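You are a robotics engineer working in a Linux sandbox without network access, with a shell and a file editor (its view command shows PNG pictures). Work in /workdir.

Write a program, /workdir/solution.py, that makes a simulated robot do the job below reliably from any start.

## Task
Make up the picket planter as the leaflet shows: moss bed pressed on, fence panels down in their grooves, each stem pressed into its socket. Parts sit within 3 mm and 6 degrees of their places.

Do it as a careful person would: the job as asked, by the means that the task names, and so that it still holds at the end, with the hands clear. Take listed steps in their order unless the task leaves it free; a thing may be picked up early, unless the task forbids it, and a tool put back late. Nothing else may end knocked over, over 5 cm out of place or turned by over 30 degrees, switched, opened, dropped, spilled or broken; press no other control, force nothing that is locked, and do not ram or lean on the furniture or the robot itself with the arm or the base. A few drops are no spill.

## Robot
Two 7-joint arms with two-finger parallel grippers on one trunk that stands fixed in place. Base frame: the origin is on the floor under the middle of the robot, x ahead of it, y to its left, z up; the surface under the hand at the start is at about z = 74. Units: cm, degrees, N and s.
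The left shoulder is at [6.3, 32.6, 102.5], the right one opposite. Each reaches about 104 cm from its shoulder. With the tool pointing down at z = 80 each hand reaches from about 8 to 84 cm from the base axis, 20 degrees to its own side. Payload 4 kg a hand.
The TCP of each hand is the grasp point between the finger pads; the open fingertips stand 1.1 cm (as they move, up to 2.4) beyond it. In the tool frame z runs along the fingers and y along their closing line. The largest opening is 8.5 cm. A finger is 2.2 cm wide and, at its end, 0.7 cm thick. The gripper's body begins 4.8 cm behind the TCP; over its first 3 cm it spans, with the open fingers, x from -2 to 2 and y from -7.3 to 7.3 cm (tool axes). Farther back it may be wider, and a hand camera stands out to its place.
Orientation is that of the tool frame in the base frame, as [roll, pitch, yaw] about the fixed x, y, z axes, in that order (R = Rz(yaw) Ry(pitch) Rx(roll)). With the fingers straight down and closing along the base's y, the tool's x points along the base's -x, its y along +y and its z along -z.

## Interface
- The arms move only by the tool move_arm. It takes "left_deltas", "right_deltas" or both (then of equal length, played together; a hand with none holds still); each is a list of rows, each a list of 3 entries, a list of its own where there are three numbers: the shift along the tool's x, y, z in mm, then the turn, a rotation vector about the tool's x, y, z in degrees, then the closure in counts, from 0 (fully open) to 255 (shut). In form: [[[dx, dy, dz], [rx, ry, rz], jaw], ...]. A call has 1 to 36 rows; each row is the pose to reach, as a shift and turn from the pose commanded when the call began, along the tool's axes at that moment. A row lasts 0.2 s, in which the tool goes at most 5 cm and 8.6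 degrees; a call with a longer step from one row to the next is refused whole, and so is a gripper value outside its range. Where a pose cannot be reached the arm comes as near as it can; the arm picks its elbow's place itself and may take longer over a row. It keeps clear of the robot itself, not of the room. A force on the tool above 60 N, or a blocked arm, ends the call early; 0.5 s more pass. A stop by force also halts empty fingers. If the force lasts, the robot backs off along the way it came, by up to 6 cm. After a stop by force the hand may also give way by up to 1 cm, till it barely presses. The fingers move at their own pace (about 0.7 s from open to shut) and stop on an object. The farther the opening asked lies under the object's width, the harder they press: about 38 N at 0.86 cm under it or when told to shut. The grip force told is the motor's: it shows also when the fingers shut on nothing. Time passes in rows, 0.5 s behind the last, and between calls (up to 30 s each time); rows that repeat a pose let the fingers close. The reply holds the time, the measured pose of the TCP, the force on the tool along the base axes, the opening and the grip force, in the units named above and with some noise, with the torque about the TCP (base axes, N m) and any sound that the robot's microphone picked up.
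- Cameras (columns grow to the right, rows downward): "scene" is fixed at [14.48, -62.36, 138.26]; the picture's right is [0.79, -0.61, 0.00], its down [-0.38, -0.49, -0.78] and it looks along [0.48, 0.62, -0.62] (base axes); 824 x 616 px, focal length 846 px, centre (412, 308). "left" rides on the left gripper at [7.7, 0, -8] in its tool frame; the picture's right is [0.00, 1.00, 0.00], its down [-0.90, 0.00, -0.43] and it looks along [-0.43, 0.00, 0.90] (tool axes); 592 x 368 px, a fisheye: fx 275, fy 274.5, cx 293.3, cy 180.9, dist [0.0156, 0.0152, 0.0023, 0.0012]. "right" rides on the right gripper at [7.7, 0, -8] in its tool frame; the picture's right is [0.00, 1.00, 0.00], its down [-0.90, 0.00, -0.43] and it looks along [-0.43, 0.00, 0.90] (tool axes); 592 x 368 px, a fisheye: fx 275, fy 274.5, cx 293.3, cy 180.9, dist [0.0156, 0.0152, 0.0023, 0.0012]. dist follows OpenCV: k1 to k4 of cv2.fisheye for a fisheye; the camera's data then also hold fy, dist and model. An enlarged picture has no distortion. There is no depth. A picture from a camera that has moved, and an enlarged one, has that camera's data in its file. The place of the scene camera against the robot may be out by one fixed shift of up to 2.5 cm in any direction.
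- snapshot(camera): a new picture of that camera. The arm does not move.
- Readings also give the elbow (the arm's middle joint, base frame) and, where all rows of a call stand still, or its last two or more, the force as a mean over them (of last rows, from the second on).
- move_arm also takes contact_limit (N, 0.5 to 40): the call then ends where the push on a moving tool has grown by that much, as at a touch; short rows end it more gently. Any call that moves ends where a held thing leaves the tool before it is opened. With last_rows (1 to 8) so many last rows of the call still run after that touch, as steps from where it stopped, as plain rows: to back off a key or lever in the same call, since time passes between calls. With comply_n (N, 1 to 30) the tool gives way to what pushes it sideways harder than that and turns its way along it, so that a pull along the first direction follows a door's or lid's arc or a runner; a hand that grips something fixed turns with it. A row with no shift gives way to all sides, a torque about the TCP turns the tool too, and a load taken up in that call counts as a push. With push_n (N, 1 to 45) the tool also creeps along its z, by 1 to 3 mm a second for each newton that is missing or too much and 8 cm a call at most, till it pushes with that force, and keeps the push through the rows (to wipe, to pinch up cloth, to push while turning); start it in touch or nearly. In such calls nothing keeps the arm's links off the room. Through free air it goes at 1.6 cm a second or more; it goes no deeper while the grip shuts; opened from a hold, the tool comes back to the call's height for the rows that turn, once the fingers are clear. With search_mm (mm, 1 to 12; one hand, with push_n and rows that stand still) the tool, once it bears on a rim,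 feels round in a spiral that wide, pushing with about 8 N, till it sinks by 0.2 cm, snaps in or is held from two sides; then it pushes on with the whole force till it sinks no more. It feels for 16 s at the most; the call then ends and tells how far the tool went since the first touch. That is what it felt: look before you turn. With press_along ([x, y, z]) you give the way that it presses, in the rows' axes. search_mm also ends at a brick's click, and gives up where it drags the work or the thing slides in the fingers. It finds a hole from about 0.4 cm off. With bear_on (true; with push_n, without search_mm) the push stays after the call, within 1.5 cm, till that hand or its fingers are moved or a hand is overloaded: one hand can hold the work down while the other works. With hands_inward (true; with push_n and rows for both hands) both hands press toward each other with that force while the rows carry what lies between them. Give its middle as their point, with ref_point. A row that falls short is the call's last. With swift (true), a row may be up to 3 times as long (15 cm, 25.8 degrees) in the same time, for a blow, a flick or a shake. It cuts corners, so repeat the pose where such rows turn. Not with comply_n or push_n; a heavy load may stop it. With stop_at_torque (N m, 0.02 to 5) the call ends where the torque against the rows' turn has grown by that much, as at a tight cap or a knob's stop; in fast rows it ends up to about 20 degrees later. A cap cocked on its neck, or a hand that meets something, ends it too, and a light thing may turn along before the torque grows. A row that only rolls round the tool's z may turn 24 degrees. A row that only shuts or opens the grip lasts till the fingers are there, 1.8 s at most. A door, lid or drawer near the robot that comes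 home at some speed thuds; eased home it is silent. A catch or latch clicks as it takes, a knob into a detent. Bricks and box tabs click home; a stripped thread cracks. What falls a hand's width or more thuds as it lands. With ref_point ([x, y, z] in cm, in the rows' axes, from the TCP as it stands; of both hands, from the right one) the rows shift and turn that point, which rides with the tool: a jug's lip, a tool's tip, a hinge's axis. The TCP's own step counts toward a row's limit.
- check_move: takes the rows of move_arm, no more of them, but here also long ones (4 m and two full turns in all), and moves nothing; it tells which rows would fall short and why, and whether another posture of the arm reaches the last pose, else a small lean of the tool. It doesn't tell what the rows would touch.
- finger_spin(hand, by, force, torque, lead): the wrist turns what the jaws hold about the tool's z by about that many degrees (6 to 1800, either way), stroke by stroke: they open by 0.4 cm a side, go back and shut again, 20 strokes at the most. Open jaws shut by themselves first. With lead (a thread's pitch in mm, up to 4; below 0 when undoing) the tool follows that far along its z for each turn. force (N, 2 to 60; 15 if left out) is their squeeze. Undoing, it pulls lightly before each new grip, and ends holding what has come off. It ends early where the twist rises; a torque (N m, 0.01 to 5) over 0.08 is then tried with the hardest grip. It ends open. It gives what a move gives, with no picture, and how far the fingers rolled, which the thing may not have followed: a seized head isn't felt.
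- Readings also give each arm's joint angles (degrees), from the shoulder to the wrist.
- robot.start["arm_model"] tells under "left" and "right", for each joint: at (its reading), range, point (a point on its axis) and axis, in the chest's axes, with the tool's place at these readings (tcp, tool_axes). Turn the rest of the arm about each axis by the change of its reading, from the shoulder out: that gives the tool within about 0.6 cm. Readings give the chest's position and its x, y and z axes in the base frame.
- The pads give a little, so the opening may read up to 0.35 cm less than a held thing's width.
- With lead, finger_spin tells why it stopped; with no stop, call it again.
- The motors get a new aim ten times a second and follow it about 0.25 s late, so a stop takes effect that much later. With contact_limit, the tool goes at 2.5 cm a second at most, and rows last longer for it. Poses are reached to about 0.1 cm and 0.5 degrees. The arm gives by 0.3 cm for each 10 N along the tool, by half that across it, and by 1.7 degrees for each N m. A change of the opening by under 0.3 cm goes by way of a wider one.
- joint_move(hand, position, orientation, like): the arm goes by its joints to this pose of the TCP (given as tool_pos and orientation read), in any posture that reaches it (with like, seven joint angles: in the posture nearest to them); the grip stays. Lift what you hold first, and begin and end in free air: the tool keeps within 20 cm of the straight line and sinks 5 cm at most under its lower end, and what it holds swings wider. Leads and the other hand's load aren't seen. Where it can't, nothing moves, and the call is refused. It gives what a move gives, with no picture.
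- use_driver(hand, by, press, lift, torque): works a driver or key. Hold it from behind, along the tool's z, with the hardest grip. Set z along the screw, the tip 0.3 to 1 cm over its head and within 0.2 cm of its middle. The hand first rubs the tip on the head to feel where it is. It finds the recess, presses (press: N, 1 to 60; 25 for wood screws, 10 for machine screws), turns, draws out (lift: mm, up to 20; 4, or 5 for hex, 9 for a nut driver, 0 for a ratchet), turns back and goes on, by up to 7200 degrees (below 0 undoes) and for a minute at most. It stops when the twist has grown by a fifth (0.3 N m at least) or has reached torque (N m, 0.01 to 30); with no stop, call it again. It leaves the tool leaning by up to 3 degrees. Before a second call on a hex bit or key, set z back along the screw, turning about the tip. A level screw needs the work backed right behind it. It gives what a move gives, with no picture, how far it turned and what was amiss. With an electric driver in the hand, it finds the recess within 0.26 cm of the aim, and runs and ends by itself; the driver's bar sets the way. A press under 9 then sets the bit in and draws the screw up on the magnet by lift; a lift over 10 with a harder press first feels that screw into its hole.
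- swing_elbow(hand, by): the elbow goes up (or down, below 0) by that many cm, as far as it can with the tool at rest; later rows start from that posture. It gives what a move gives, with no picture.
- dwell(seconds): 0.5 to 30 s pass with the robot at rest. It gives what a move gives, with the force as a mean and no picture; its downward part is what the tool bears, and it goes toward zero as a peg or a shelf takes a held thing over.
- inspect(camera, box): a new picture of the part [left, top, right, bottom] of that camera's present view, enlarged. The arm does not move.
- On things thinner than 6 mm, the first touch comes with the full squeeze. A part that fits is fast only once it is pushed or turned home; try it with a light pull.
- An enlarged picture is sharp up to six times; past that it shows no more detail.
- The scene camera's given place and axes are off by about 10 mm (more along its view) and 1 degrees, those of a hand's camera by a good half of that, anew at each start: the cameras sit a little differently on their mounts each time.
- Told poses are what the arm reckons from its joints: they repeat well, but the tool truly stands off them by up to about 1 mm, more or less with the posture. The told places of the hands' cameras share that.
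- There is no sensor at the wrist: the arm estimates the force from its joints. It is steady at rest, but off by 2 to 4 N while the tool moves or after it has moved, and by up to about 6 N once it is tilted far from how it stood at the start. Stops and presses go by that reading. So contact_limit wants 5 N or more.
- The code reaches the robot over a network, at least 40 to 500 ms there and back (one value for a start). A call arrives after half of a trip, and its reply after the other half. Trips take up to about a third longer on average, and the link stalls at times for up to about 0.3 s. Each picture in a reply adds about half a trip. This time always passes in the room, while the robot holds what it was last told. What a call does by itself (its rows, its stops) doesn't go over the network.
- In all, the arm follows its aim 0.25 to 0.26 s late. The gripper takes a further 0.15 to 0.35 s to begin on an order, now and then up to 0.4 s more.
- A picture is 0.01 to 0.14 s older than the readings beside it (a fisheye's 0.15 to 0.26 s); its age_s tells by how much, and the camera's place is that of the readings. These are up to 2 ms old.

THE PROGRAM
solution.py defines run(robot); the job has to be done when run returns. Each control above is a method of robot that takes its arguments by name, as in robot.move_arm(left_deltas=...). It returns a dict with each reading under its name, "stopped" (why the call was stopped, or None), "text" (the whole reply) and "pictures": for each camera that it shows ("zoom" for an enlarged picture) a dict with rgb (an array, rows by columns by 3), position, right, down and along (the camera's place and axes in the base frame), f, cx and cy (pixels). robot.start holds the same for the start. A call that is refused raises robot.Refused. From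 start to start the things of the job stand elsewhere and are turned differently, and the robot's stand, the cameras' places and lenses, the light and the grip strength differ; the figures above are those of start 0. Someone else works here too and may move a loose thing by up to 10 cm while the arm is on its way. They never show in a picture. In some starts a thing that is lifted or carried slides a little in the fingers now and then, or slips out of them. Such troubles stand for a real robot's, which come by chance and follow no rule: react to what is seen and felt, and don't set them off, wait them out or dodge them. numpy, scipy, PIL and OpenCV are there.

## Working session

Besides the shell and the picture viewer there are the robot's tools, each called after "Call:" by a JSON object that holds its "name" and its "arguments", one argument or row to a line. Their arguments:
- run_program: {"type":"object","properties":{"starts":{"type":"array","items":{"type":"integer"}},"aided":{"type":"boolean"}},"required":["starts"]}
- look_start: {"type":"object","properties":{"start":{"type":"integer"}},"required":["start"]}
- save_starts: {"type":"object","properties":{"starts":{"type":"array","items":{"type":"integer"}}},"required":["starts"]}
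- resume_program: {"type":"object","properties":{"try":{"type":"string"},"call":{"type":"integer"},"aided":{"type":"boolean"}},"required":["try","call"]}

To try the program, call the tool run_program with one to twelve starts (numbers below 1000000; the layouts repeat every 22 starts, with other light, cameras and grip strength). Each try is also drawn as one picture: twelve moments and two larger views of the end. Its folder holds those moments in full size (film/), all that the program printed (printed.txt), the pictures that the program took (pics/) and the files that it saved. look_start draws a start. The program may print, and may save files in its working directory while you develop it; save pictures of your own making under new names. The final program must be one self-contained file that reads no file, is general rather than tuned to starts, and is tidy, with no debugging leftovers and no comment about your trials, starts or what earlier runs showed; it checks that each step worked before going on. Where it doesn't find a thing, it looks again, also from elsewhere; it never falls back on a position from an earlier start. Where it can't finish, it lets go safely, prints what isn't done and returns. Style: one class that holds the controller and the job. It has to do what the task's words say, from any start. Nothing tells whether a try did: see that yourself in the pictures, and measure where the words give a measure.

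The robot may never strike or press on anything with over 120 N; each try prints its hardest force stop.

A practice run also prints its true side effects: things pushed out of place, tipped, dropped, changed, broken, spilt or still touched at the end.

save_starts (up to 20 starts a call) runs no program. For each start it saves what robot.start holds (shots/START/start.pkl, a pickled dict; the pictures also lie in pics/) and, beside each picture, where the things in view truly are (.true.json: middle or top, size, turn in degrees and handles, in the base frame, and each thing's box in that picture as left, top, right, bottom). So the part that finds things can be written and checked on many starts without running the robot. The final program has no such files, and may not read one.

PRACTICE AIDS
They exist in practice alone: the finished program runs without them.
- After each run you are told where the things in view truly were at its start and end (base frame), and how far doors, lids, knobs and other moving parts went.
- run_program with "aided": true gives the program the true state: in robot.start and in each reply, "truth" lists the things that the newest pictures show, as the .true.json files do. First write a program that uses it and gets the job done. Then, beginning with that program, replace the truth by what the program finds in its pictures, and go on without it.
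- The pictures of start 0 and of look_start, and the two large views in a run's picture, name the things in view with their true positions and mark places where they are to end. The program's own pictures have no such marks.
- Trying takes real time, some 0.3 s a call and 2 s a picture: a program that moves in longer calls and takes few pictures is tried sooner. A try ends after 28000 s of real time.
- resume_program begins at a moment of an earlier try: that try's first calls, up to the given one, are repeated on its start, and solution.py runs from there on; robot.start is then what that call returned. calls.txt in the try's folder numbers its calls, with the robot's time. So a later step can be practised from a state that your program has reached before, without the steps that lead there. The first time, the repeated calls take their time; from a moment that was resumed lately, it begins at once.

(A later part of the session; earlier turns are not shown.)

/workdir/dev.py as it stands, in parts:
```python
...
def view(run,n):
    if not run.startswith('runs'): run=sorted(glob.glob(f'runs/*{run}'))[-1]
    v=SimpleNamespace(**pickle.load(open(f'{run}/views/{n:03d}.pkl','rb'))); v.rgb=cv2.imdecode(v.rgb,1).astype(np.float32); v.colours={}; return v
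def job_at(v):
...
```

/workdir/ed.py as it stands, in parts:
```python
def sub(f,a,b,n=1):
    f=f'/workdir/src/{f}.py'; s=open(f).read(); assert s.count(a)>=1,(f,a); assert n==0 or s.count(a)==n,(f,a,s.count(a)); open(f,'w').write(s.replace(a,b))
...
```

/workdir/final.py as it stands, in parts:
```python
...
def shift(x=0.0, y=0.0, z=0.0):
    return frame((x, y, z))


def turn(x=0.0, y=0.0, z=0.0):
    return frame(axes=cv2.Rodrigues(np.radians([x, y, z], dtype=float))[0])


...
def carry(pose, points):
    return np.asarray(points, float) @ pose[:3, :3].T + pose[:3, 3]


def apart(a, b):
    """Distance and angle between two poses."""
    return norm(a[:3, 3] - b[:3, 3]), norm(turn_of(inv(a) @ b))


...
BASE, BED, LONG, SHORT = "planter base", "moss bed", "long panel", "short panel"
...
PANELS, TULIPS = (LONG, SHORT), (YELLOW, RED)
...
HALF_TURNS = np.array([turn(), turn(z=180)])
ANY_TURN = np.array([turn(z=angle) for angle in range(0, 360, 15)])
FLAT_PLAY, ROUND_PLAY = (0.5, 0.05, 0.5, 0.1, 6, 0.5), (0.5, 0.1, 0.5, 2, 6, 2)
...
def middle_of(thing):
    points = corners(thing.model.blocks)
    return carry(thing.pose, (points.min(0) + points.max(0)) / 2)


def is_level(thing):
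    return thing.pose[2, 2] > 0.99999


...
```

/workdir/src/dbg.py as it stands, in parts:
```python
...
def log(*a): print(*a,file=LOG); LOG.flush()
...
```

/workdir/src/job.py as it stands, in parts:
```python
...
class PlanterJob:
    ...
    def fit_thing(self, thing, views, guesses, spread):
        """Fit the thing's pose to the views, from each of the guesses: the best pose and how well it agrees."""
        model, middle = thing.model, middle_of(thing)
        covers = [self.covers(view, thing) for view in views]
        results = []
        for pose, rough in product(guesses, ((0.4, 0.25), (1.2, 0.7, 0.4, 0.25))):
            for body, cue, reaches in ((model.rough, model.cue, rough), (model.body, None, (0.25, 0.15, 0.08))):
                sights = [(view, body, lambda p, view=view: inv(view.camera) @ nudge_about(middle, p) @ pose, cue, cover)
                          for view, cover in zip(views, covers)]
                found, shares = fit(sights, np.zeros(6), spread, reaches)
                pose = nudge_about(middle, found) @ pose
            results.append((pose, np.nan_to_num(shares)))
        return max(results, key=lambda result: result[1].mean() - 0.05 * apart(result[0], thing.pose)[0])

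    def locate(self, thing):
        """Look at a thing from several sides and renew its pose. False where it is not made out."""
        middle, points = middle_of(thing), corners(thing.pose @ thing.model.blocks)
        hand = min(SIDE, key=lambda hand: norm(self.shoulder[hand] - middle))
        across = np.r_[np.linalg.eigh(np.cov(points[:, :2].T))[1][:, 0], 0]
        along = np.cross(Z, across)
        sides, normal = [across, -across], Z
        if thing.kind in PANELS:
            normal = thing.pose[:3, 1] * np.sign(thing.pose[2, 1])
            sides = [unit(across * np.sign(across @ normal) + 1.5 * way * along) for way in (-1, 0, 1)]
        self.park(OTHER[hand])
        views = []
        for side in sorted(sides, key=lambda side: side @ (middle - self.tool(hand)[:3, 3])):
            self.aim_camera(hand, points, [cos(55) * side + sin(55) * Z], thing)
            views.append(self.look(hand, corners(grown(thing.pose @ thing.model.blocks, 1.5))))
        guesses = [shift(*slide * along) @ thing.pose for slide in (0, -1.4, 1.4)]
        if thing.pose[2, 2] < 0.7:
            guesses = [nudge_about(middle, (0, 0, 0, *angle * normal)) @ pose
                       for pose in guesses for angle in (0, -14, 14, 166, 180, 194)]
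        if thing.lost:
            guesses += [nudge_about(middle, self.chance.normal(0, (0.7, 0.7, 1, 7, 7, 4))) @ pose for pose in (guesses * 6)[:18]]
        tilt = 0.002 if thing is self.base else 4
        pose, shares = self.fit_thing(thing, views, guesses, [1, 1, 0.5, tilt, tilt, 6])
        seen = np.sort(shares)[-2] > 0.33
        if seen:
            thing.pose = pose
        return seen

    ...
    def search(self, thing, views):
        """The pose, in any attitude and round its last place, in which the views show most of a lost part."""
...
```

```bash
cd /workdir && sed -n 431,860p src/job.py
```

```text
        stations = np.stack([tools, tools @ shift(z=-BACK / 2), tools @ shift(z=-BACK), shift(z=rise / 2) @ tools,
                             shift(z=rise) @ tools], 1)
        margin = postures(hand, self.shoulder[hand], stations.reshape(-1, 4, 4))[1].reshape(-1, 5).min(1)
        able, merit = margin > 8, np.full(len(poses), -np.inf)
        able[able] = gaps(tools[able, None] @ np.array([*blocks[:4], *gripper(grip.width)[:2]]), obstacles, 0.1) > 0.03
        if able.any():
            room = self.room_for(hand, stations[able].reshape(-1, 4, 4), blocks[4:], obstacles)[2].reshape(-1, 5).min(1)
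            merit[able] = np.where(room > 0.35, np.minimum(margin[able], 25) + 8 * np.minimum(room, 1.5), -np.inf)
        return merit

    def seats_for(self, thing):
        """The poses on the base in which the thing may go next. The far side of the fence comes first."""
        seats = self.open_seats(thing.kind)
        return np.concatenate([seat @ thing.model.turns for seat in seats if seat[0, 3] == seats[0][0, 3]])

    def rate_seats(self, hand, thing, grip, poses):
        """How well the thing, gripped in each of the poses, goes to each of its seats. Tulips keep their heading."""
        goals = self.base.pose @ self.seats_for(thing)
        turning = norm(turn_of((inv(poses)[:, None] @ goals).reshape(-1, 4, 4)), axis=1).reshape(len(poses), -1)
        merit = self.rate(hand, thing, grip, goals, HOVER) if grip.firm else -np.inf
        return merit - turning / (2 if thing.kind in TULIPS else 30)

    def clear_spots(self, thing, rests):
        """Poses in which the thing, in one of the attitudes, would be on the board and clear of all else."""
        spots = np.array([self.board @ shift(x, y) @ turn(z=yaw) @ rest for rest in rests
                          for x in range(-12, 13, 4) for y in range(-36, 37, 8) for yaw in range(0, 360, 30)])
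        blocks = spots[:, None] @ thing.model.blocks
        inside = abs(corners(inv(self.board @ BOARD_TOP) @ blocks)[:, :2]).reshape(len(spots), -1).max(1) < 0.97
        return spots[inside][gaps(blocks[inside], np.array([*self.fixtures, *self.standing(thing)])) > 2]

    def rate_spots(self, thing):
        """Poses in which the thing would lie clear on the board, and how well it gets from each to a seat."""
        spots = self.clear_spots(thing, thing.model.rests[-1:])
        setters = [SimpleNamespace(hand=hand, grip=grip, merit=self.rate_seats(hand, thing, grip, thing.pose[None]).max() - grip.cost)
                   for hand, grip in product(SIDE, thing.model.grips)]
        onward = np.full(len(spots), -np.inf)
        for way, half in product(best_of(setters, 4) if len(spots) else (), HALF_TURNS):
            onward = np.maximum(onward, self.rate(way.hand, thing, way.grip, spots @ half) + way.merit)
        onward -= norm(spots[:, :3, 3] - thing.pose[:3, 3], axis=1) / 8
        able = onward > -np.inf
        return np.concatenate([spots[able] @ half for half in HALF_TURNS]), np.tile(onward[able], 2)

    def plan(self, thing, slack):
        """The best ways to take the thing so that it can go to a seat, or else so that it can be gripped anew."""
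        leans = (0, -9, 9) if thing.kind == BED else (0,)
        takes = np.concatenate([thing.model.turns @ nudge_about(2 * Z, (0, 0, 0, 0, lean, 0)) for lean in leans])
        direct, takers = [], []
        for hand, grip in product(SIDE, thing.model.grips):
            take = self.rate(hand, thing, grip, thing.pose @ takes, slack=slack)
            take += self.whim() - grip.cost - 100 * abs(takes[:, 2, 0])
            if take.max() > -np.inf:
                merit = take + self.rate_seats(hand, thing, grip, thing.pose @ takes).max(1)
                direct.append(SimpleNamespace(merit=merit.max(), hand=hand, grip=grip, take=takes[merit.argmax()]))
                takers.append(SimpleNamespace(merit=take.max(), hand=hand, grip=grip, take=takes[take.argmax()]))
        if best_of(direct) or not takers:
            return best_of(direct, 4)
        takers = best_of(takers, 6)
        if thing.kind in PANELS:
            for way in takers:
                way.merit += max((second.merit for second in second_grips(thing.model, way.grip)), default=-np.inf)
        else:
            spots, onward = self.rate_spots(thing)
            for way in takers:
                way.merit += np.max(self.rate(way.hand, thing, way.grip, spots) + onward) if len(spots) else -np.inf
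        return best_of(takers, 4)

    # ------------------------------------------------------------ handling

    def approach(self, thing, way):
        """Bring the open hand in front of the thing. False where there is no free way."""
        self.set_fingers(way.hand, way.grip.opening)
        stops = self.way_to(way.hand, thing.pose @ way.take @ way.grip.tool @ shift(z=-BACK))
        return bool(stops) and self.move(way.hand, *stops)

    def grasp(self, thing, way):
        """Grip the thing after a last look at it. If the other hand holds it, that one lets go."""
        hand, grip, take = way.hand, way.grip, way.take
        givers = [other for other in SIDE if self.held[other]]
        views = [self.look(each, corners(grown(thing.pose @ thing.model.blocks, 1))) for each in (hand, *givers)]
        spread = [0.3, 0.3, 0.3, 4, 4, 4] if givers else [0.5, 0.5, 0.001, 0.002, 0.002, 2]
        pose, shares = self.fit_thing(thing, views, [thing.pose], spread)
        if shares.max() < 0.35 or apart(pose, thing.pose)[0] > 1 + len(givers):
            self.lose(thing, "is not where it was seen")
        thing.pose, tool = pose, pose @ take @ grip.tool
        if self.move(hand, tool @ shift(z=-5), tool @ shift(z=-0.8), step=0.5, contact_limit=10):
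            self.move(hand, tool, step=0.2, contact_limit=8)
        if apart(self.tool(hand), tool)[0] > 0.5:
            self.withdraw(hand)
            self.lose(thing, "was not reached by the fingers")
        if grip.feel:
            self.move(hand, tool @ shift(z=grip.feel), step=0.08, contact_limit=6)
            self.move(hand, self.tool(hand) @ shift(z=fingertip(grip.opening) - fingertip(grip.width)))
        self.set_fingers(hand, SHUT)
        least, most = (0.6 * grip.width, 1.4 * grip.width) if grip.firm else (min(0.6 * grip.width, 0.35), grip.opening - 0.2)
        if not least < self.width(hand) < most:
            self.set_fingers(hand, grip.opening)
            self.withdraw(hand)
            self.lose(thing, "was missed by the fingers")
        for giver in givers:
            self.release(giver)
        self.held[hand], thing.grip, thing.width, thing.lost = thing, grip, self.width(hand), False
        thing.in_hand = inv(self.tool(hand)) @ pose @ take
        thing.in_hand[1, 3] = inv(grip.tool)[1, 3]
        thing.pose = self.tool(hand) @ thing.in_hand

    def pick(self, thing, way):
        """Grip the thing and lift it, unless it has fallen into a seat and is fast there."""
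        self.grasp(thing, way)
        seat = self.seat_under(thing)
        if seat is not None and self.is_fast(way.hand, self.base.pose @ seat):
            self.leave_seated(way.hand, seat)
        elif not self.move(way.hand, shift(z=LIFT) @ self.tool(way.hand), step=1):
            raise RuntimeError(f"the {thing.kind} did not come up")

    def shove(self, thing):
        """Push a panel along by its end, so that it comes clear of the one it leans on. False where there is no room."""
        stroke = np.array([shift(-x) for x in np.linspace(0, 6, 4)])
        ways = [SimpleNamespace(merit=self.rate(hand, thing, grip, thing.pose @ take @ stroke, slack=0.15).min() + self.whim(),
                                hand=hand, grip=grip, take=take)
                for hand, grip, take in product(SIDE, thing.model.shoves, HALF_TURNS)
                if gaps(thing.pose @ take @ stroke[None, :] @ thing.model.blocks, np.array(self.standing(thing)))[0] > -0.4]
        for way in best_of(ways, 4):
            self.park(OTHER[way.hand])
            if self.approach(thing, way):
                start, end = thing.pose @ way.take @ stroke[[0, -1]] @ way.grip.tool
                if self.move(way.hand, start, step=0.5, contact_limit=10):
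                    self.move(way.hand, end, step=0.3, contact_limit=10)
                    thing.pose = thing.pose @ way.take @ shift(-max(0, apart(start, self.tool(way.hand))[0] - 1))
                    self.move(way.hand, thing.pose @ way.grip.tool)
                self.withdraw(way.hand)
                return True
        return False

    def bring(self, hand, pose, rise=0.0):
        """The tool pose that has the held thing in the given pose, or above it."""
        return shift(z=rise) @ pose @ inv(self.held[hand].in_hand)

    def withdraw(self, hand):
        self.move(hand, self.tool(hand) @ shift(z=-BACK), step=1.5, contact_limit=20)

    def release(self, hand):
        thing, self.held[hand] = self.held[hand], None
        thing.in_hand = None
        self.set_fingers(hand, thing.grip.opening)
        self.withdraw(hand)

    def leave_seated(self, hand, seat):
        thing = self.held[hand]
        thing.seat, thing.pose = seat, self.base.pose @ seat
        self.release(hand)

    def put_down(self, hand, spots):
        """Lower the held thing onto the first of the spots that can be reached, and let go."""
        spot = spots[self.route(hand, *(self.bring(hand, spot, 4) for spot in spots))]
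        if self.move(hand, self.bring(hand, spot, 1), contact_limit=8):
            self.move(hand, self.bring(hand, spot, 0.05), step=0.2, contact_limit=6)
        self.release(hand)

    def lay_down(self, hand):
        """Put the held thing on the board, such that it can be taken anew in a better grip."""
        thing = self.held[hand]
        spots, onward = self.rate_spots(thing)
        self.put_down(hand, spots[ranking(self.rate(hand, thing, thing.grip, spots) + onward)] if len(spots) else ())

    def set_aside(self, hand):
        """Put the held thing on the board just as it hangs in the fingers; it is then to be looked for."""
        thing = self.held[hand]
        attitude = frame(axes=thing.pose[:3, :3])
        spots = self.clear_spots(thing, [shift(z=-corners(attitude @ thing.model.blocks)[:, 2].min()) @ attitude])
        self.put_down(hand, sorted(spots, key=lambda spot: np.dot(apart(spot, thing.pose), (1, 0.1)))[:40])
        thing.lost = True

    def pass_on(self, hand):
        """Hold the thing up for the other hand, which takes it in a grip that is good for setting it."""
        thing, taker = self.held[hand], OTHER[hand]
        spots = shift(48, 0, 104) @ nudges(self.chance.normal(0, (0, 6, 0, 110, 110, 110), (500, 6)))

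        def ease(which, grip, poses):
            own_side = SIDE[which] * (wrist_of(poses @ grip.tool) - poses[:, :3, 3])[:, 1]
            return self.rate(which, thing, grip, poses) + np.minimum(own_side, 20)

        holding, ways = ease(hand, thing.grip, spots), second_grips(thing.model, thing.grip)
        for way in ways:
            merit = holding + ease(taker, way.grip, spots @ way.take)
            way.hand, way.spot = taker, spots[merit.argmax()]
            way.merit += merit.max() + self.rate_seats(taker, thing, way.grip, thing.pose[None]).max() + self.whim()
        for way in best_of(ways, 4):
            self.park(taker)
            self.route(hand, self.bring(hand, way.spot))
            if self.approach(thing, way):
                self.grasp(thing, way)
                self.withdraw(hand)
                return
        raise RuntimeError(f"the {thing.kind} could not be handed over")

    def measure(self, hand, seat, leeway):
        """Look at the held thing and the planter with both cameras.

        Renews how the thing sits in the hand and where the planter stands; gives the seat's pose.
        """
        thing, tool, goal = self.held[hand], self.tool(hand), self.base.pose @ seat
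        anchors = [self.base, *self.placed(BED)]
        points = np.vstack([corners(thing.pose @ thing.model.blocks), corners(grown(goal @ thing.model.blocks[:1], 4))])
        views = [self.look(hand, points), self.look(OTHER[hand], points)]

        def sight(view, body):
            def place(p):
                camera = view.camera if view.hand == hand else nudge_about(goal[:3, 3], p[12:]) @ view.camera
                pose = tool @ nudge(p[:6]) @ thing.in_hand if body is thing else nudge_about(goal[:3, 3], p[6:12]) @ body.pose
                return inv(camera) @ pose
            return view, body.model.body, place, None, self.covers(view, body)

        part, planter = [sight(view, thing) for view in views], [sight(view, body) for view in views for body in anchors]
        loose, arms = thing.model.play, np.array([0.15, 0.15, 0.1, 0.02, 0.02, 0.4, 0.1, 0.1, 0.1, 0.2, 0.2, 0.2])
        found, _ = fit(planter, np.zeros(18), [*loose, *arms], (0.4, 0.25, 0.12))
        merits = backing(views, [uncovered(view, tool @ gripper(self.width(hand))[:7]) for view in views], thing.model)
        starts = [np.zeros(6)]
        if leeway:
            starts = [(x, 0, z, 0, tilt, 0) for x, z, tilt in product((0, -1.2, 1.2), (0, -0.7, 0.7), (0, -10, 10))]
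            swings = nudges(np.outer(np.arange(-70, 71, 2), (0, 0, 0, 0, 1, 0)))
            slid, _ = evolve(lambda slides: merits(tool @ slides @ thing.in_hand), swings, np.array(loose) / 2, self.chance)
            starts.append(np.r_[slid[:3, 3], turn_of(slid)])
        fits = [fit(part, [*start, *found[6:]], [*loose, *arms / 100], (0.6, 0.35, 0.2, 0.1)) for start in starts]
        backed = merits(tool @ nudges(np.array([values[:6] for values, _ in fits])) @ thing.in_hand)
        found = fits[np.argmax([np.nansum(shares) - 0.02 * norm(values[:6] / loose) for values, shares in fits] + 4 * backed)][0]
        found, shares = fit(part + planter, found, [*loose, *arms / 2], (0.25, 0.15, 0.1, 0.06))
        if not (np.nanmin(shares[:2], initial=1) > 0.3 and shares[1] > 0.3 and np.nanmean(shares[2:]) > 0.3):
            raise RuntimeError(f"the {thing.kind} could not be made out in the hand")
        thing.in_hand = nudge(found[:6]) @ thing.in_hand
        thing.pose, thing.grip = tool @ thing.in_hand, thing.grip._replace(tool=inv(thing.in_hand))
        self.put_base(nudge_about(goal[:3, 3], found[6:12] * (1, 1, 1, 0, 0, 1)) @ self.base.pose)
        if norm(found[3:6]) > 20:
            raise RuntimeError(f"the {thing.kind} has turned in the fingers")
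        return self.base.pose @ seat

    def watch(self, hand, goal):
        """Bring the other hand to where it sees the held thing over its seat and is out of the way."""
        thing, tool = self.held[hand], self.bring(hand, goal)
        sides = [cos(35) * side * tool[:3, 1] + sin(35) * Z for side in (-1, 1)]
        keep_out = grown(np.concatenate([tool @ shift(z=-back) @ gripper(thing.grip.opening) for back in (0, BACK)]), 1.5)
        points = thing.model.body.points
        points = points[points[:, 2] < PANEL_HEIGHT + 0.1]
        self.aim_camera(OTHER[hand], carry(thing.pose, points[::len(points) // 60]), sides, keep_out=keep_out[6:])

    def line_up(self, hand, seat):
        """Bring the held thing's foot just over its seat; gives the seat's pose."""
        thing, model = self.held[hand], self.held[hand].model
        for attempt in range(3):
            before, goal = thing.pose, self.measure(hand, seat, attempt == 0)
            miss = max(misplacement(thing.pose, shift(z=HOVER) @ goal, model), apart(before, thing.pose)[1] / 8)
            self.move(hand, self.bring(hand, goal, HOVER))
            if miss < 0.4:
                break
        for _ in range(5):
            self.move(hand, self.bring(hand, goal, model.entry), step=0.5, contact_limit=8)
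            if misplacement(thing.pose, shift(z=thing.pose[2, 3] - goal[2, 3]) @ goal, model) < 0.07:
                break
        return goal

    def insert(self, hand, seat, goal):
        """Put the lined-up thing in. A panel is seen to run in both grooves; the other parts are heard to snap."""
        thing, model = self.held[hand], self.held[hand].model
        self.heard = ""
        if not model.snaps:
            self.move(hand, self.bring(hand, goal, model.entry - 1.6), step=0.15, contact_limit=6)
            goal = self.measure(hand, seat, False)
            if misplacement(thing.pose, shift(z=model.entry - 1.6) @ goal, model) > 0.5:
                return False
        for force in (13, 22) if model.snaps else (6, 10):
            self.press(hand, goal, force)
            if "snap" in self.heard if model.snaps else thing.pose[2, 3] < goal[2, 3] + 0.2:
                return True
        return False

    def seat(self, hand, seats):
        """Put the held thing into one of the seats and let go of it."""
        thing = self.held[hand]
        seat = seats[self.route(hand, *(self.bring(hand, goal, HOVER) for goal in self.base.pose @ seats))]
        self.watch(hand, self.base.pose @ seat)
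        for _ in range(2):
            goal = self.line_up(hand, seat)
            if self.insert(hand, seat, goal) or self.is_fast(hand, goal):
                self.leave_seated(hand, seat)
                return
        raise RuntimeError(f"the {thing.kind} did not go home")

    def is_fast(self, hand, goal):
        """Draw the held thing back up with a light pull; True where it is in its seat and holds against that."""
        thing = self.held[hand]
        above = shift(z=goal[2, 3] + HOVER - thing.pose[2, 3]) @ self.tool(hand)
        if self.move(hand, above, step=0.2, contact_limit=7):
            return False
        if misplacement(thing.pose, goal, thing.model) < 0.5:
            return True
        self.move(hand, above, step=0.2, contact_limit=20)
        return False

    def press(self, hand, goal, force):
        """Push the held thing down to its seat, till it resists by that force, and ease off."""
        model, idle = self.held[hand].model, self.readings[hand + "_contact_force"][2]
        rise = min(0.6, self.held[hand].pose[2, 3] - goal[2, 3])
        if self.move(hand, self.bring(hand, goal, rise), step=0.25, contact_limit=force):
            self.move(hand, self.bring(hand, goal, -0.05 * force if model.snaps else -0.1), step=0.07, contact_limit=force)
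        surplus = self.readings[hand + "_contact_force"][2] - idle - 3
        if surplus > 0:
            self.move(hand, shift(z=0.03 * surplus) @ self.tool(hand))

    # ------------------------------------------------------------ the steps

    def prepare(self):
        for hand in SIDE:
            self.swing(hand, self.parking(hand))
        self.find_base()
        for hand in SIDE:
            self.swing(hand, self.parking(hand))
            if not self.calibrate(hand):
                raise RuntimeError(f"the {hand} camera could not be calibrated")
        views = self.survey()
        self.find_room(views)
        self.find_parts(views)
        self.find_holders(views)
        self.fix_base()

    def fetch(self, kind):
        """Pick up a loose part of that kind: first one that has fallen, else the nearest to the planter."""
        loose = sorted(self.loose(kind), key=lambda thing: 30 * is_level(thing) + apart(thing.pose, self.base.pose)[0] + self.whim())
        for slack, thing in product((0, 0.25, 0.5), loose):
            if not (slack or is_level(thing) or self.locate(thing)):
                self.lose(thing, "is not where it was seen")
            for way in self.plan(thing, slack):
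                self.park(OTHER[way.hand])
                if self.approach(thing, way):
                    self.pick(thing, way)
                    return
        if not any(self.shove(thing) for thing in loose if kind in PANELS and not is_level(thing)):
            raise RuntimeError(f"no {kind} can be taken")

    def deliver(self, hand):
        """Set the held part or, where its grip will not do for that, see to a better one."""
        thing = self.held[hand]
        seats = self.seats_for(thing)[ranking(self.rate_seats(hand, thing, thing.grip, thing.pose[None])[0])]
        if len(seats):
            self.seat(hand, seats)
        elif thing.kind in PANELS:
            self.pass_on(hand)
        else:
            self.lay_down(hand)

    def inspect_planter(self):
        """Look at both halves of the planter and see that panels and stems are in their seats."""
        for hand, side in SIDE.items():
            self.park(OTHER[hand])
            parts = [thing for thing in self.placed() if thing.kind != BED and side * thing.seat[1, 3] > 0]
            points = np.vstack([corners(thing.pose @ thing.model.blocks) for thing in parts])
            views = []
            for way in (-1, 1):
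                self.aim_camera(hand, points, [unit(np.array([way, 0.6 * side, 0.8]))])
                views.append(self.look(hand, points))
            for thing in parts:
                pose, shares = self.fit_thing(thing, views, [thing.pose], [0.3, 0.3, 0.3, 2, 2, 2])
                if shares.max() < 0.35 or apart(pose, thing.pose)[0] > 1:
                    self.lose(thing, "is not in its seat")
        self.checked = True

    def advance(self):
        """Take the next step: add a part, in the leaflet's order, or at last inspect the planter."""
        kind = next((kind for kind in SEATS if self.open_seats(kind)), None)
        if kind is None:
            self.inspect_planter()
        elif not any(self.held.values()):
            self.fetch(kind)
        for hand in [hand for hand in SIDE if self.held[hand]]:
            self.deliver(hand)

    def retreat(self, hand):
        """Park the hand in the planned posture; where no way is found, it goes straight up first."""
        try:
            self.park(hand)
        except RuntimeError:
            self.move(hand, shift(z=max(0, TABLE + 28 - self.tool(hand)[2, 3])) @ self.tool(hand), contact_limit=20)
        self.swing(hand, self.parking(hand))

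    def clear_work(self, let_go):
        for hand in SIDE:
            self.retreat(hand)
        for hand in SIDE:
            if let_go and self.held[hand]:
                self.set_aside(hand)
                self.retreat(hand)

    def recover(self):
        """Clear the work and, unless a part stays in hand, look for everything anew and from other places."""
        self.clear_work(let_go=self.setbacks == TRIES // 2)
        if self.board is not None and not any(self.held.values()):
            views = self.survey((3 * cos(130 * self.setbacks), 5 * sin(130 * self.setbacks)))
            self.find_again(views)
            self.follow_base(views)

    def persist(self, step, *arguments):
        """Try a step till it works out; False if it never does."""
        for self.setbacks in range(TRIES):
            try:
                if self.setbacks:
                    self.recover()
                step(*arguments)
                return True
            except (RuntimeError, self.robot.Refused) as trouble:
                print(f"Setback: {trouble}.")
        return False

    def run(self):
        going = self.persist(self.prepare)
        for _ in range(MOST_STEPS):
            going = going and not self.checked and self.persist(self.advance)
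        self.persist(self.clear_work, True)
        missing = [f"{len(self.open_seats(kind))} x {kind}" for kind in SEATS if self.open_seats(kind)]
        print("The planter is made up." if self.checked else "Not done: " + ", ".join(missing or ["the last check"]))


def run(robot):
    PlanterJob(robot).run()
```

```bash
cd /workdir && cat src/dbg.py src/drop.py ed.py dev.py lg.sh t5.py; ls runs | tail -30
```

```text
import pickle,time,traceback,os
np.set_printoptions(precision=2,suppress=True,linewidth=200)
LOG=open('log.txt','w')
def log(*a): print(*a,file=LOG); LOG.flush()
_fit=fit
LAST={}
def fit(sights,start,spread,reaches):
    r=_fit(sights,start,spread,reaches); LAST['r']=r; return r
_scan=scan
def scan(plans,paint,poses,*a):
    r=_scan(plans,paint,poses,*a); log('   scan',list(paint),round(float(r[0]),2),None if r[1] is None else r[1][:3,3]); return r
class Spy:
    def __init__(s,r): s.r=r; s.start=r.start; s.Refused=r.Refused; s.truth={}; s.n=0; s.take(r.start)
    def take(s,rep):
        t=rep.get('truth')
        if t: s.new=(t['things'] if isinstance(t,dict) else t)
    def __getattr__(s,name):
        def call(**k):
            rep=getattr(s.r,name)(**k); s.n+=1; s.take(rep)
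            ex=[l for l in rep['text'].split('\n') if not l.startswith(('left_','right_','chest','time_s','truth')) and 'joints allow' not in l]
            if name in('move_arm','joint_move') and (rep['stopped'] or ex): log(f'   #{s.n}',name,rep['stopped'],[e[:200] for e in ex])
            return rep
        return call
def strip(t): return None if t is None else {k:(v._asdict() if k=='grip' and v else v) for k,v in vars(t).items() if k!='model'}
class Dbg(PlanterJob):
    def __init__(s,robot):
        super().__init__(robot); s.nv=0; os.makedirs('views',exist_ok=True)
    def true(s,thing):
        T=[t for t in getattr(s.robot,'new',[]) if thing.kind.split()[0] in t['name'] and thing.kind.split()[1] in t['name']]
        if not T: return ''
        c=middle_of(thing); t=min(T,key=lambda t:norm(t['centre']-c))
        return f"true d={np.array(t['centre'])-c} yaw {t['yaw']} tilt {t['tilt']}"
    def say(s,thing):
        p=thing.pose; ax=p[:3,2] if p[2,2]<.7 else p[:3,0]
        return f"{thing.kind} {middle_of(thing)} yaw {np.degrees(np.arctan2(ax[1],ax[0])):.1f} tilt {np.degrees(np.arccos(min(1,p[2,2]))):.1f} {s.true(thing)}"
    def look(s,hand,points=None):
        v=super().look(hand,points); s.nv+=1; v.n=s.nv
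        d=dict(vars(v)); d['rgb']=cv2.imencode('.jpg',v.rgb.astype(np.uint8),[1,97,cv2.IMWRITE_JPEG_SAMPLING_FACTOR,cv2.IMWRITE_JPEG_SAMPLING_FACTOR_444])[1]
        d['state']=dict(things=[strip(t) for t in s.things],readings={k:x for k,x in s.readings.items() if k not in('pictures','truth','arm_model')},base=strip(s.base),board=s.board,leaflet=s.leaflet,ground=s.ground,fixtures=s.fixtures,mount=s.mount,shoulder=s.shoulder,truth=getattr(s.robot,'new',None),call=s.robot.n)
        pickle.dump(d,open(f'views/{s.nv:03d}.pkl','wb')); return v
    def calibrate(s,hand):
        r=super().calibrate(hand); log('calibrate',hand,r,*LAST['r'],'v',s.nv,'cpu',time.process_time()); return r
    def fit_thing(s,thing,views,guesses,spread):
        t=time.process_time(); r=super().fit_thing(thing,views,guesses,spread); old=thing.pose; thing.pose=r[0]
        log('  fit',[v.n for v in views],views[0].hand[0],r[1],'moved',np.round(apart(old,r[0]),2),s.say(thing),f'{time.process_time()-t:.1f}s'); thing.pose=old; return r
    def find_parts(s,views):
        t=time.process_time(); n=len(s.things); super().find_parts(views); log('parts',[v.n for v in views],f'{time.process_time()-t:.1f}s')
        for t in s.things[n:]: log('    ',s.say(t))
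    def grasp(s,thing,w):
        g=thing.pose@w.take@w.grip.tool
        log('  pick',w.hand,'merit',round(w.merit,1),'at',w.grip.tool[:3,3],'w',w.grip.width,'cost',round(w.grip.cost,1),'z',g[:3,2],'x',g[:3,0],'call',s.robot.n); super().grasp(thing,w); log('  got',s.width(w.hand))
    def set_fingers(s,hand,opening):
        super().set_fingers(hand,opening)
        if opening==SHUT and s.board is not None: log('   shut',s.width(hand),s.readings[hand+'_contact_force'])
    def put_down(s,hand,spots): th=s.held[hand]; super().put_down(hand,spots); log('  laid',s.say(th),'call',s.robot.n)
    def press(s,hand,goal,force): super().press(hand,goal,force); log('  pressed',hand,(inv(s.base.pose)@goal)[:3,3],'z',s.tool(hand)[:3,2],s.heard)
    def move(s,hand,*stops,**k):
        r=super().move(hand,*stops,**k); e=apart(stops[-1],s.tool(hand))
        if not r or k.get('step',1)<.16: log(f'   #{s.robot.n} move',hand[0],r,k,'left',(stops[-1]-s.tool(hand))[:3,3],round(e[1],1),'F',s.readings[hand+'_contact_force'],'w',s.width(hand),'' if r or 'contact_limit' in k else (s.readings[hand+'_joint angles'],postures(hand,s.shoulder[hand],stops[-1][None])[:2]))
        return r
    def measure(s,hand,seat,leeway):
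        th=s.held[hand]; t=time.process_time()
        try: g=super().measure(hand,seat,leeway)
        finally: p,sh=LAST['r']; log('  meas',[s.nv-1,s.nv],sh,'grip',p[:6],'base',p[6:9],'w',p[12:15],f'{time.process_time()-t:.1f}s')
        log('       off',(th.pose-g)[:3,3],turn_of(th.pose@inv(g)),s.true(th)); return g
    def aim_camera(s,hand,points,sides,*a,**k):
        super().aim_camera(hand,points,sides,*a,**k); eye=(s.tool(hand)@CAMERA)[:3,3]; d=eye-points.mean(0)
        log('  aim',hand[0],unit(d),round(norm(d)),'side',round((np.array(sides)@unit(d)).max(),2),'hidden',round(screened(points,eye,np.array([*s.fixtures,*s.standing(a[0] if a else None),*s.arm(OTHER[hand],empty=True)])).mean(),2))
    def advance(s):
        log(f'== {next((k for k in SEATS if s.open_seats(k)),None)} call {s.robot.n} t={s.readings["time_s"]} cpu {time.process_time():.0f}')
        try: super().advance()
        except Exception as e: log('!! ',repr(e),'call',s.robot.n,'view',s.nv); raise
    def recover(s):
        try: super().recover()
        except Exception as e: log('!!R ',repr(e),'call',s.robot.n,'view',s.nv); raise
    def search(s,thing,views):
        r=super().search(thing,views); old=thing.pose; thing.pose=(r+[old])[0]; log('  search',[v.n for v in views][::9],len(r),s.backing_for(thing,views)(thing.pose[None]),s.say(thing)); thing.pose=old; return r
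def run(robot):
    j=Dbg(Spy(robot))
    try: j.run()
    finally: log('end calls',j.robot.n,'views',j.nv,'t',j.readings['time_s'],'cpu',time.process_time())


class Drop(Dbg):
    def __init__(s,robot):
        super().__init__(robot); s.rng=np.random.default_rng(int(abs(sum(robot.start['left_tool_pos']))*100+robot.start['pictures']['left']['rgb'].sum()%1000))
    def drop(s,hand,how):
        th=s.held[hand]; th.dropped=True; log('  DROP',how,s.say(th),'call',s.robot.n)
        s.held[hand]=None; th.in_hand=None; s.set_fingers(hand,th.grip.opening+.5); s.lose(th,'was dropped for practice')
    def due(s,th): return th is not None and th.kind in DROPS and not getattr(th,'dropped',False)
    def pick(s,thing,w):
        super().pick(thing,w); r=s.rng
        if s.due(s.held[w.hand]) and r.random()<PLOW:
            c=middle_of(thing); s.move(w.hand,nudge_about(c,(r.normal(0,.5),r.choice([-1,1])*r.uniform(.3,1.3),r.uniform(-1,1),r.normal(0,4),r.normal(0,4),r.normal(0,6)))@s.tool(w.hand),contact_limit=8); s.drop(w.hand,'low')
    def line_up(s,hand,seat):
        if s.due(s.held[hand]): s.drop(hand,'hover')
        return super().line_up(hand,seat)
    def shove(s,t):
        r=super().shove(t); log('  shove',r,s.say(t),'call',s.robot.n); return r
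    def advance(s):
        if not any(s.open_seats(k) for k in ONLY): s.checked=True; return
        o=s.open_seats; kind=next(k for k in SEATS if k in ONLY and o(k))
        log(f'== {kind} call {s.robot.n} t={s.readings["time_s"]} cpu {time.process_time():.0f}')
        try:
            if not any(s.held.values()): s.fetch(kind)
            for hand in [h for h in SIDE if s.held[h]]: s.deliver(hand)
        except Exception as e: log('!! ',repr(e),'call',s.robot.n,'view',s.nv); raise
Dbg=Drop
def sub(f,a,b,n=1):
    f=f'/workdir/src/{f}.py'; s=open(f).read(); assert s.count(a)>=1,(f,a); assert n==0 or s.count(a)==n,(f,a,s.count(a)); open(f,'w').write(s.replace(a,b))
def meth(name,new,f='job'):
    """replace a method/function by name"""
    import re
    f=f'/workdir/src/{f}.py'; s=open(f).read()
    m=re.search(r'^( *)def '+name+r'\(.*?(?=^\1(?:def |# ---)|^\S(?<![)\]])|\Z)',s[:],re.S|re.M) if False else None
    L=s.split('\n'); i=next(k for k,l in enumerate(L) if l.lstrip().startswith(f'def {name}(') and len(l)-len(l.lstrip()) in(0,4) and (f.endswith('job.py') and l.startswith('    ') or not f.endswith('job.py') and not l.startswith(' ')))
    ind=len(L[i])-len(L[i].lstrip()); k=i+1
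    while k<len(L) and (not L[k].strip() or len(L[k])-len(L[k].lstrip())>ind): k+=1
    while not L[k-1].strip(): k-=1
    L[i:k]=new.strip('\n').split('\n') if new.strip() else []
    open(f,'w').write('\n'.join(L))
import pickle,time,glob,os,json,sys
for _f in ('head','geo','body','pic','parts','find','job'):
    exec(compile(open(f'/workdir/src/{_f}.py').read(),f'/workdir/src/{_f}.py','exec'))
from PIL import Image
np.set_printoptions(precision=2,suppress=True,linewidth=190)
def view(run,n):
    if not run.startswith('runs'): run=sorted(glob.glob(f'runs/*{run}'))[-1]
    v=SimpleNamespace(**pickle.load(open(f'{run}/views/{n:03d}.pkl','rb'))); v.rgb=cv2.imdecode(v.rgb,1).astype(np.float32); v.colours={}; return v
def job_at(v):
    s=v.state; j=PlanterJob.__new__(PlanterJob)
    j.things=[SimpleNamespace(**{"lost":False,**t},model=KIT[t['kind']]) for t in s['things']]
    j.base=j.things[0] if j.things else SimpleNamespace(**s['base'],model=KIT[BASE]) if s['base'] else None
    j.chance=np.random.default_rng(0); j.setbacks=0; j.leaflet=s.get("leaflet"); j.readings=s["readings"]; j.held=dict.fromkeys(SIDE)
    for k in('board','ground','fixtures','mount','shoulder'): setattr(j,k,s[k])
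    for t in j.things:
        if t.grip is not None: t.grip=Grip(**{'feel':0,**(t.grip if isinstance(t.grip,dict) else vars(t.grip))})
        if t.in_hand is not None: j.held[min(SIDE,key=lambda h:apart(j.tool(h)@t.in_hand,t.pose)[0])]=t
    return j
def u8(a,s=1):
    a=np.clip(a,0,255).astype(np.uint8)
    if a.ndim==2: a=np.dstack([a]*3)
    return cv2.resize(a,None,fx=s,fy=s,interpolation=cv2.INTER_AREA if s<1 else cv2.INTER_CUBIC) if s!=1 else a.copy()
def out(ims,c=3,n='v/a.png'):
    H=max(i.shape[0] for i in ims);W=max(i.shape[1] for i in ims);o=np.zeros((H*((len(ims)+c-1)//c),W*min(c,len(ims)),3),np.uint8)
    for k,i in enumerate(ims): o[k//c*H:k//c*H+i.shape[0],k%c*W:k%c*W+i.shape[1]]=u8(i)
    Image.fromarray(o).save(n)
def truth(n):
    T={}
    for m in range(n%22,26,22):
      for c in ('scene','left','right'):
        for t in json.load(open(f'shots/{m}/pics/000_{c}.true.json'))['things']: T[(t['name'],tuple(t['centre']))]=t
    return list(T.values())
def draw(view,body,pose,reach=.1,cue=None,covers=np.zeros((0,4,4)),s=1,im=None):
    if im is None: im=u8(view.rgb,s)
    m=match_edges(view,body,pose,reach,cue,covers)
    if m:
        e=misfit(view,m,pose)
        for u,ee,w in zip(pixels(view,carry(pose,m.points)),e,m.weight):
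            cv2.circle(im,tuple(int(round(16*((k+.5)*s-.5))) for k in u),14,(0,0,255) if abs(ee)<max(1.2,.05*m.per_cm) and w>.3 else (255,0,0),-1,cv2.LINE_AA,4)
    return im
def overlay(v,j,things,s=1):
    im=u8(v.rgb,s)
    for t in things: draw(v,t.model.body,inv(v.camera)@t.pose,covers=j.covers(v,t),s=s,im=im)
    return im
#!/bin/bash
grep -v "scan\|  aim\|^parts\|calibrate\|planter base\|^     [a-z]\|  got" runs/$1/log.txt | sed -e 's/RuntimeError//; s/long panel/LP/g; s/contact_limit/cl/; s/  */ /g; s/ [0-9.]*s$//' | cut -c1-${2:-165}
from dev import *
import re
from multiprocessing import Pool
def cases(pat='runs/018*'):
    C=[]
    for run in sorted(glob.glob(pat)):
        L=open(run+'/log.txt').read()
        C+=[(run,int(a)) for a in re.findall(r"!!  RuntimeError\('the [a-z ]+ (?:was dropped|slipped).*\n(?:.*\n)*?  search \[(\d+),",L)]
    return C
OLD=[('runs/015_start48',35),('runs/015_start51',25),('runs/016_start64',28)]
def setup(run,a):
    V=[view(run,n) for n in range(a,a+10)]; j=job_at(V[0])
    if j.leaflet is None: j.leaflet=pickle.load(open('LF.pkl','rb'))[int(run.split('start')[1])%22][0]
    th=([t for t in j.things if t.lost] or [t for t in j.things if t.grip is not None and t.seat is None])[0]; th.lost=True
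    T=[t for v in V[::-1] for t in v.state['truth'] or [] if all(w in t['name'] for w in th.kind.split())]
    T=max(T,key=lambda t:min([norm(np.array(t['centre'])-middle_of(o)) for o in j.things if o is not th and o.kind==th.kind]+[9]))
    return j,V,th,T
def err(th,T):
    p=th.pose; return f"d={np.array(T['centre'])-middle_of(th)} yaw {(np.degrees(np.arctan2(p[1,0],p[0,0]))+90)%180-90:.0f}/{(T['yaw']+90)%180-90:.0f} tilt {np.degrees(np.arccos(p[2,2])):.0f}/{T['tilt']}"
def one(c):
    j,V,th,T=setup(*c); p0=th.pose; o=f"{c[0][5:]} {c[1]} {np.array(T['centre'])}"
    for k in range(1):
        t=time.time(); th.pose=p0; r=j.search(th,V); th.pose=(r+[p0])[0]; o+=f" | {len(r)} {j.backing_for(th,V)(th.pose[None])[0]:.2f} {err(th,T)}"
        if c[0]>'runs/018' and r:
            W=[view(c[0],c[1]+10+i) for i in range(2,5)]; jj=job_at(W[0]); j.readings=jj.readings; it=iter(W); j.look=lambda *a:next(it); j.park=j.aim_camera=lambda *a:0
            f=j.fit_thing; j.fit_thing=lambda *a:(setattr(j,'r',f(*a)),j.r)[1]; ok=j.locate(th); del j.fit_thing; o+=f' => {ok} {j.r[1]} {err(th,T)}'
    return o+f' {time.time()-t:.1f}s'
if __name__=='__main__':
    for l in Pool(2).imap(one,OLD+cases(sys.argv[1] if sys.argv[1:] else 'runs/018*')): print(l,flush=True)
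015_start48
015_start49
015_start50
015_start51
015_start53
015_start54
015_start55
015_start56
015_start58
015_start61
015_start62
016_start63
016_start64
016_start65
016_start66
016_start67
016_start68
016_start69
016_start70
016_start71
016_start72
016_start73
016_start74
018_start48
018_start51
018_start64
019_start48
019_start51
019_start64
019_start74
```

```bash
cd /workdir && python - <<'P'
from ed import *
sub('parts','''ANY_TURN = np''','''UPENDED = shift(z=5) @ turn(y=180)
ANY_TURN = np''')
sub('job','''        return max(results, key=lambda result: result[1].mean() - 0.05 * apart(result[0], thing.pose)[0])''',
'''        return max(results, key=lambda result: result[1].mean() - 0.05 * norm(carry(result[0] @ inv(thing.pose), middle) - middle))''')
sub('job','''        tilt = 0.002 if thing is self.base else 4
        pose, shares = self.fit_thing(thing, views, guesses, [1, 1, 0.5, tilt, tilt, 6])
''','''        tilt = 0.002 if thing is self.base else 4
        spread = [1, 1, 0.5, tilt, tilt, 6]
        pose, shares = self.fit_thing(thing, views, guesses, spread)
        if thing.kind in PANELS:
            pose, shares = self.fit_thing(thing, views, [pose, pose @ UPENDED], spread)
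''')
P
cat > t6.py <<'P'
from dev import *
import re
from multiprocessing import Pool
C=[]
for run in sorted(glob.glob('runs/019*')):
    for m in re.finditer(r"  fit \[(\d+), (\d+), (\d+)\] .*",open(run+'/log.txt').read()): C.append((run,int(m[1]),m[0]))
def one(c):
    run,a,line=c; W=[view(run,a+i) for i in range(3)]; j=job_at(W[0]); it=iter(W); j.look=lambda *a:next(it); j.park=j.aim_camera=lambda *a:0
    cen=np.array([float(x) for x in re.search(r'panel \[(.*?)\]',line)[1].split()])
    th=min([t for t in j.things if t.kind==LONG and t.seat is None and not is_level(t) or t.lost] or j.things,key=lambda t:norm(middle_of(t)-cen))
    T=[t for v in W for t in v.state['truth'] or [] if 'long' in t['name']]
    R=[]; f=j.fit_thing
    def g(t,v,G,s):
        r=f(t,v,G,s)
        if len(G)==2: R.append([f(t,v,[x],s)[1] for x in G])
        return r
    j.fit_thing=g; ok=j.locate(th); T=min(T,key=lambda t:norm(t['centre']-middle_of(th))); p=th.pose
    return f"{run[5:]} {a} {ok} {R[0][0]} {R[0][1]} d={np.array(T['centre'])-middle_of(th)} tilt {np.degrees(np.arccos(p[2,2])):.0f}/{T['tilt']}"
if __name__=='__main__':
    for l in Pool(2).imap(one,C): print(l,flush=True)
P
OMP_NUM_THREADS=1 python t6.py
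```

```text
019_start48 33 True [0.09 0.78 0.79] [0.11 0.67 0.66] d=[ 0.02 -0.21 -0.05] tilt 89/90
019_start48 38 True [0.41 0.59 0.7 ] [0.31 0.51 0.56] d=[ 0.02 -0.3  -0.22] tilt 90/90
019_start48 52 True [0.56 0.79 0.81] [0.54 0.72 0.67] d=[ 0.01 -0.06 -0.32] tilt 0/0
019_start48 57 True [0.74 0.73 0.77] [0.6  0.6  0.62] d=[ 0.11  0.04 -0.23] tilt 0/0
019_start48 65 True [0.76 0.7  0.73] [0.6  0.57 0.59] d=[ 0.08 -0.23 -0.03] tilt 89/90
019_start48 79 True [0.86 0.7  0.88] [0.67 0.49 0.73] d=[-0.17 -0.06 -0.03] tilt 90/90
019_start48 84 True [0.15 0.81 0.77] [0.12 0.69 0.63] d=[ 0.16 -0.17 -0.06] tilt 90/90
019_start48 105 True [0.81 0.8  0.79] [0.66 0.62 0.61] d=[ 0.01 -0.17 -0.01] tilt 90/90
019_start48 110 True [0.79 0.74 0.78] [0.61 0.57 0.64] d=[-0.1   0.05 -0.  ] tilt 90/90
019_start48 124 True [0.78 0.85 0.82] [0.63 0.76 0.7 ] d=[ 0.06  0.09 -0.14] tilt 0/0
019_start48 129 True [0.76 0.82 0.81] [0.68 0.65 0.72] d=[ 0.14  0.05 -0.3 ] tilt 0/0
019_start48 137 True [0.7  0.75 0.3 ] [0.51 0.55 0.42] d=[-0.03  0.13 -0.04] tilt 90/90
019_start48 151 True [0.85 0.76 0.82] [0.67 0.56 0.64] d=[-0.16  0.02  0.03] tilt 90/90
019_start48 156 True [0.68 0.7  0.76] [0.5  0.53 0.6 ] d=[-0.1   0.14 -0.03] tilt 90/90
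019_start51 33 True [0.93 0.77 0.55] [0.77 0.6  0.49] d=[ 0.09  0.08 -0.16] tilt 51/51
019_start51 38 True [0.88 0.72 0.5 ] [0.74 0.53 0.49] d=[ 0.09  0.08 -0.17] tilt 51/51
019_start51 57 True [0.71 0.78 0.8 ] [0.58 0.62 0.61] d=[-0.03  0.04 -0.13] tilt 0/0
019_start51 62 True [0.84 0.8  0.81] [0.7  0.63 0.69] d=[-0.05 -0.01 -0.17] tilt 0/0
019_start51 89 True [0.59 0.6  0.57] [0.46 0.53 0.5 ] d=[-0.18 -0.08 -0.09] tilt 3/0
019_start51 94 True [0.58 0.57 0.53] [0.43 0.45 0.47] d=[-0.18 -0.07 -0.16] tilt 3/0
019_start51 113 True [0.5  0.41 0.5 ] [0.81 0.5  0.46] d=[-0.04 -0.1  -0.02] tilt 90/90
019_start51 118 True [0.67 0.67 0.52] [0.53 0.48 0.43] d=[ 0.02 -0.05 -0.04] tilt 91/90
019_start64 33 True [0.58 0.52 0.66] [0.44 0.47 0.56] d=[ 0.01  0.09 -0.13] tilt 0/0
019_start64 38 True [0.74 0.86 0.86] [0.61 0.7  0.62] d=[-0.02  0.07 -0.2 ] tilt 0/0
019_start64 59 True [0.76 0.95 0.84] [0.75 0.89 0.64] d=[-0.    0.08 -0.04] tilt 11/11
019_start64 64 True [0.88 0.88 0.85] [0.63 0.78 0.61] d=[-0.07  0.02 -0.07] tilt 11/11
019_start64 83 True [0.78 0.79 0.82] [0.64 0.61 0.72] d=[ 0.05  0.14 -0.2 ] tilt 4/4
019_start64 88 True [0.78 0.77 0.81] [0.68 0.59 0.7 ] d=[ 0.02  0.12 -0.16] tilt 4/4
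019_start64 102 True [0.8  0.86 0.74] [0.67 0.73 0.62] d=[0.06 0.13 0.02] tilt 90/90
019_start64 107 True [0.82 0.74 0.43] [0.68 0.62 0.4 ] d=[0.05 0.18 0.05] tilt 90/90
019_start64 121 True [0.48 0.33 0.34] [0.43 0.32 0.38] d=[ 0.06 -0.41 -2.53] tilt 41/0
019_start64 126 True [0.35 0.34 0.33] [0.38 0.33 0.33] d=[ 0.14 -0.59 -2.38] tilt 37/0
019_start64 140 True [0.59 0.57 0.59] [0.47 0.48 0.44] d=[-0.12 -0.01 -0.21] tilt 3/0
019_start64 145 True [0.51 0.54 0.65] [0.45 0.43 0.63] d=[-0.12  0.02 -0.01] tilt 6/0
019_start64 149 True [0.77 0.68 0.75] [0.6  0.53 0.61] d=[ 0.11  0.16 -0.06] tilt 90/90
019_start74 33 True [0.69 0.75 0.78] [0.54 0.6  0.61] d=[-0.1  -0.17 -0.01] tilt 90/90
019_start74 38 True [0.71 0.78 0.71] [0.53 0.61 0.54] d=[-0.07 -0.15 -0.02] tilt 90/90
019_start74 52 True [0.78 0.55 0.73] [0.64 0.52 0.58] d=[-0.12  0.06 -0.23] tilt 9/9
019_start74 57 True [0.82 0.76 0.81] [0.61 0.56 0.6 ] d=[-0.17 -0.13 -0.23] tilt 9/9
019_start74 67 True [0.92 0.81 0.67] [0.75 0.62 0.5 ] d=[-0.06 -0.16  0.  ] tilt 90/90
019_start74 93 True [0.59 0.58 0.81] [0.74 0.75 0.9 ] d=[-0.23  0.14 -0.16] tilt 179/180
019_start74 98 True [0.6  0.53 0.64] [0.76 0.67 0.78] d=[-0.18  0.09 -0.15] tilt 180/180
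019_start74 152 True [0.54 0.56 0.59] [0.52 0.8  0.84] d=[-0.04 -0.09  0.09] tilt 180/180
019_start74 157 True [0.61 0.58 0.64] [0.76 0.84 0.79] d=[-0.   -0.09  0.08] tilt 180/180
019_start74 209 True [0.64 0.59 0.57] [0.78 0.79 0.72] d=[-0.23  0.03 -0.09] tilt 179/180
019_start74 225 True [0.59 0.58 0.6 ] [0.79 0.78 0.77] d=[-0.11 -0.05 -0.11] tilt 179/180
```

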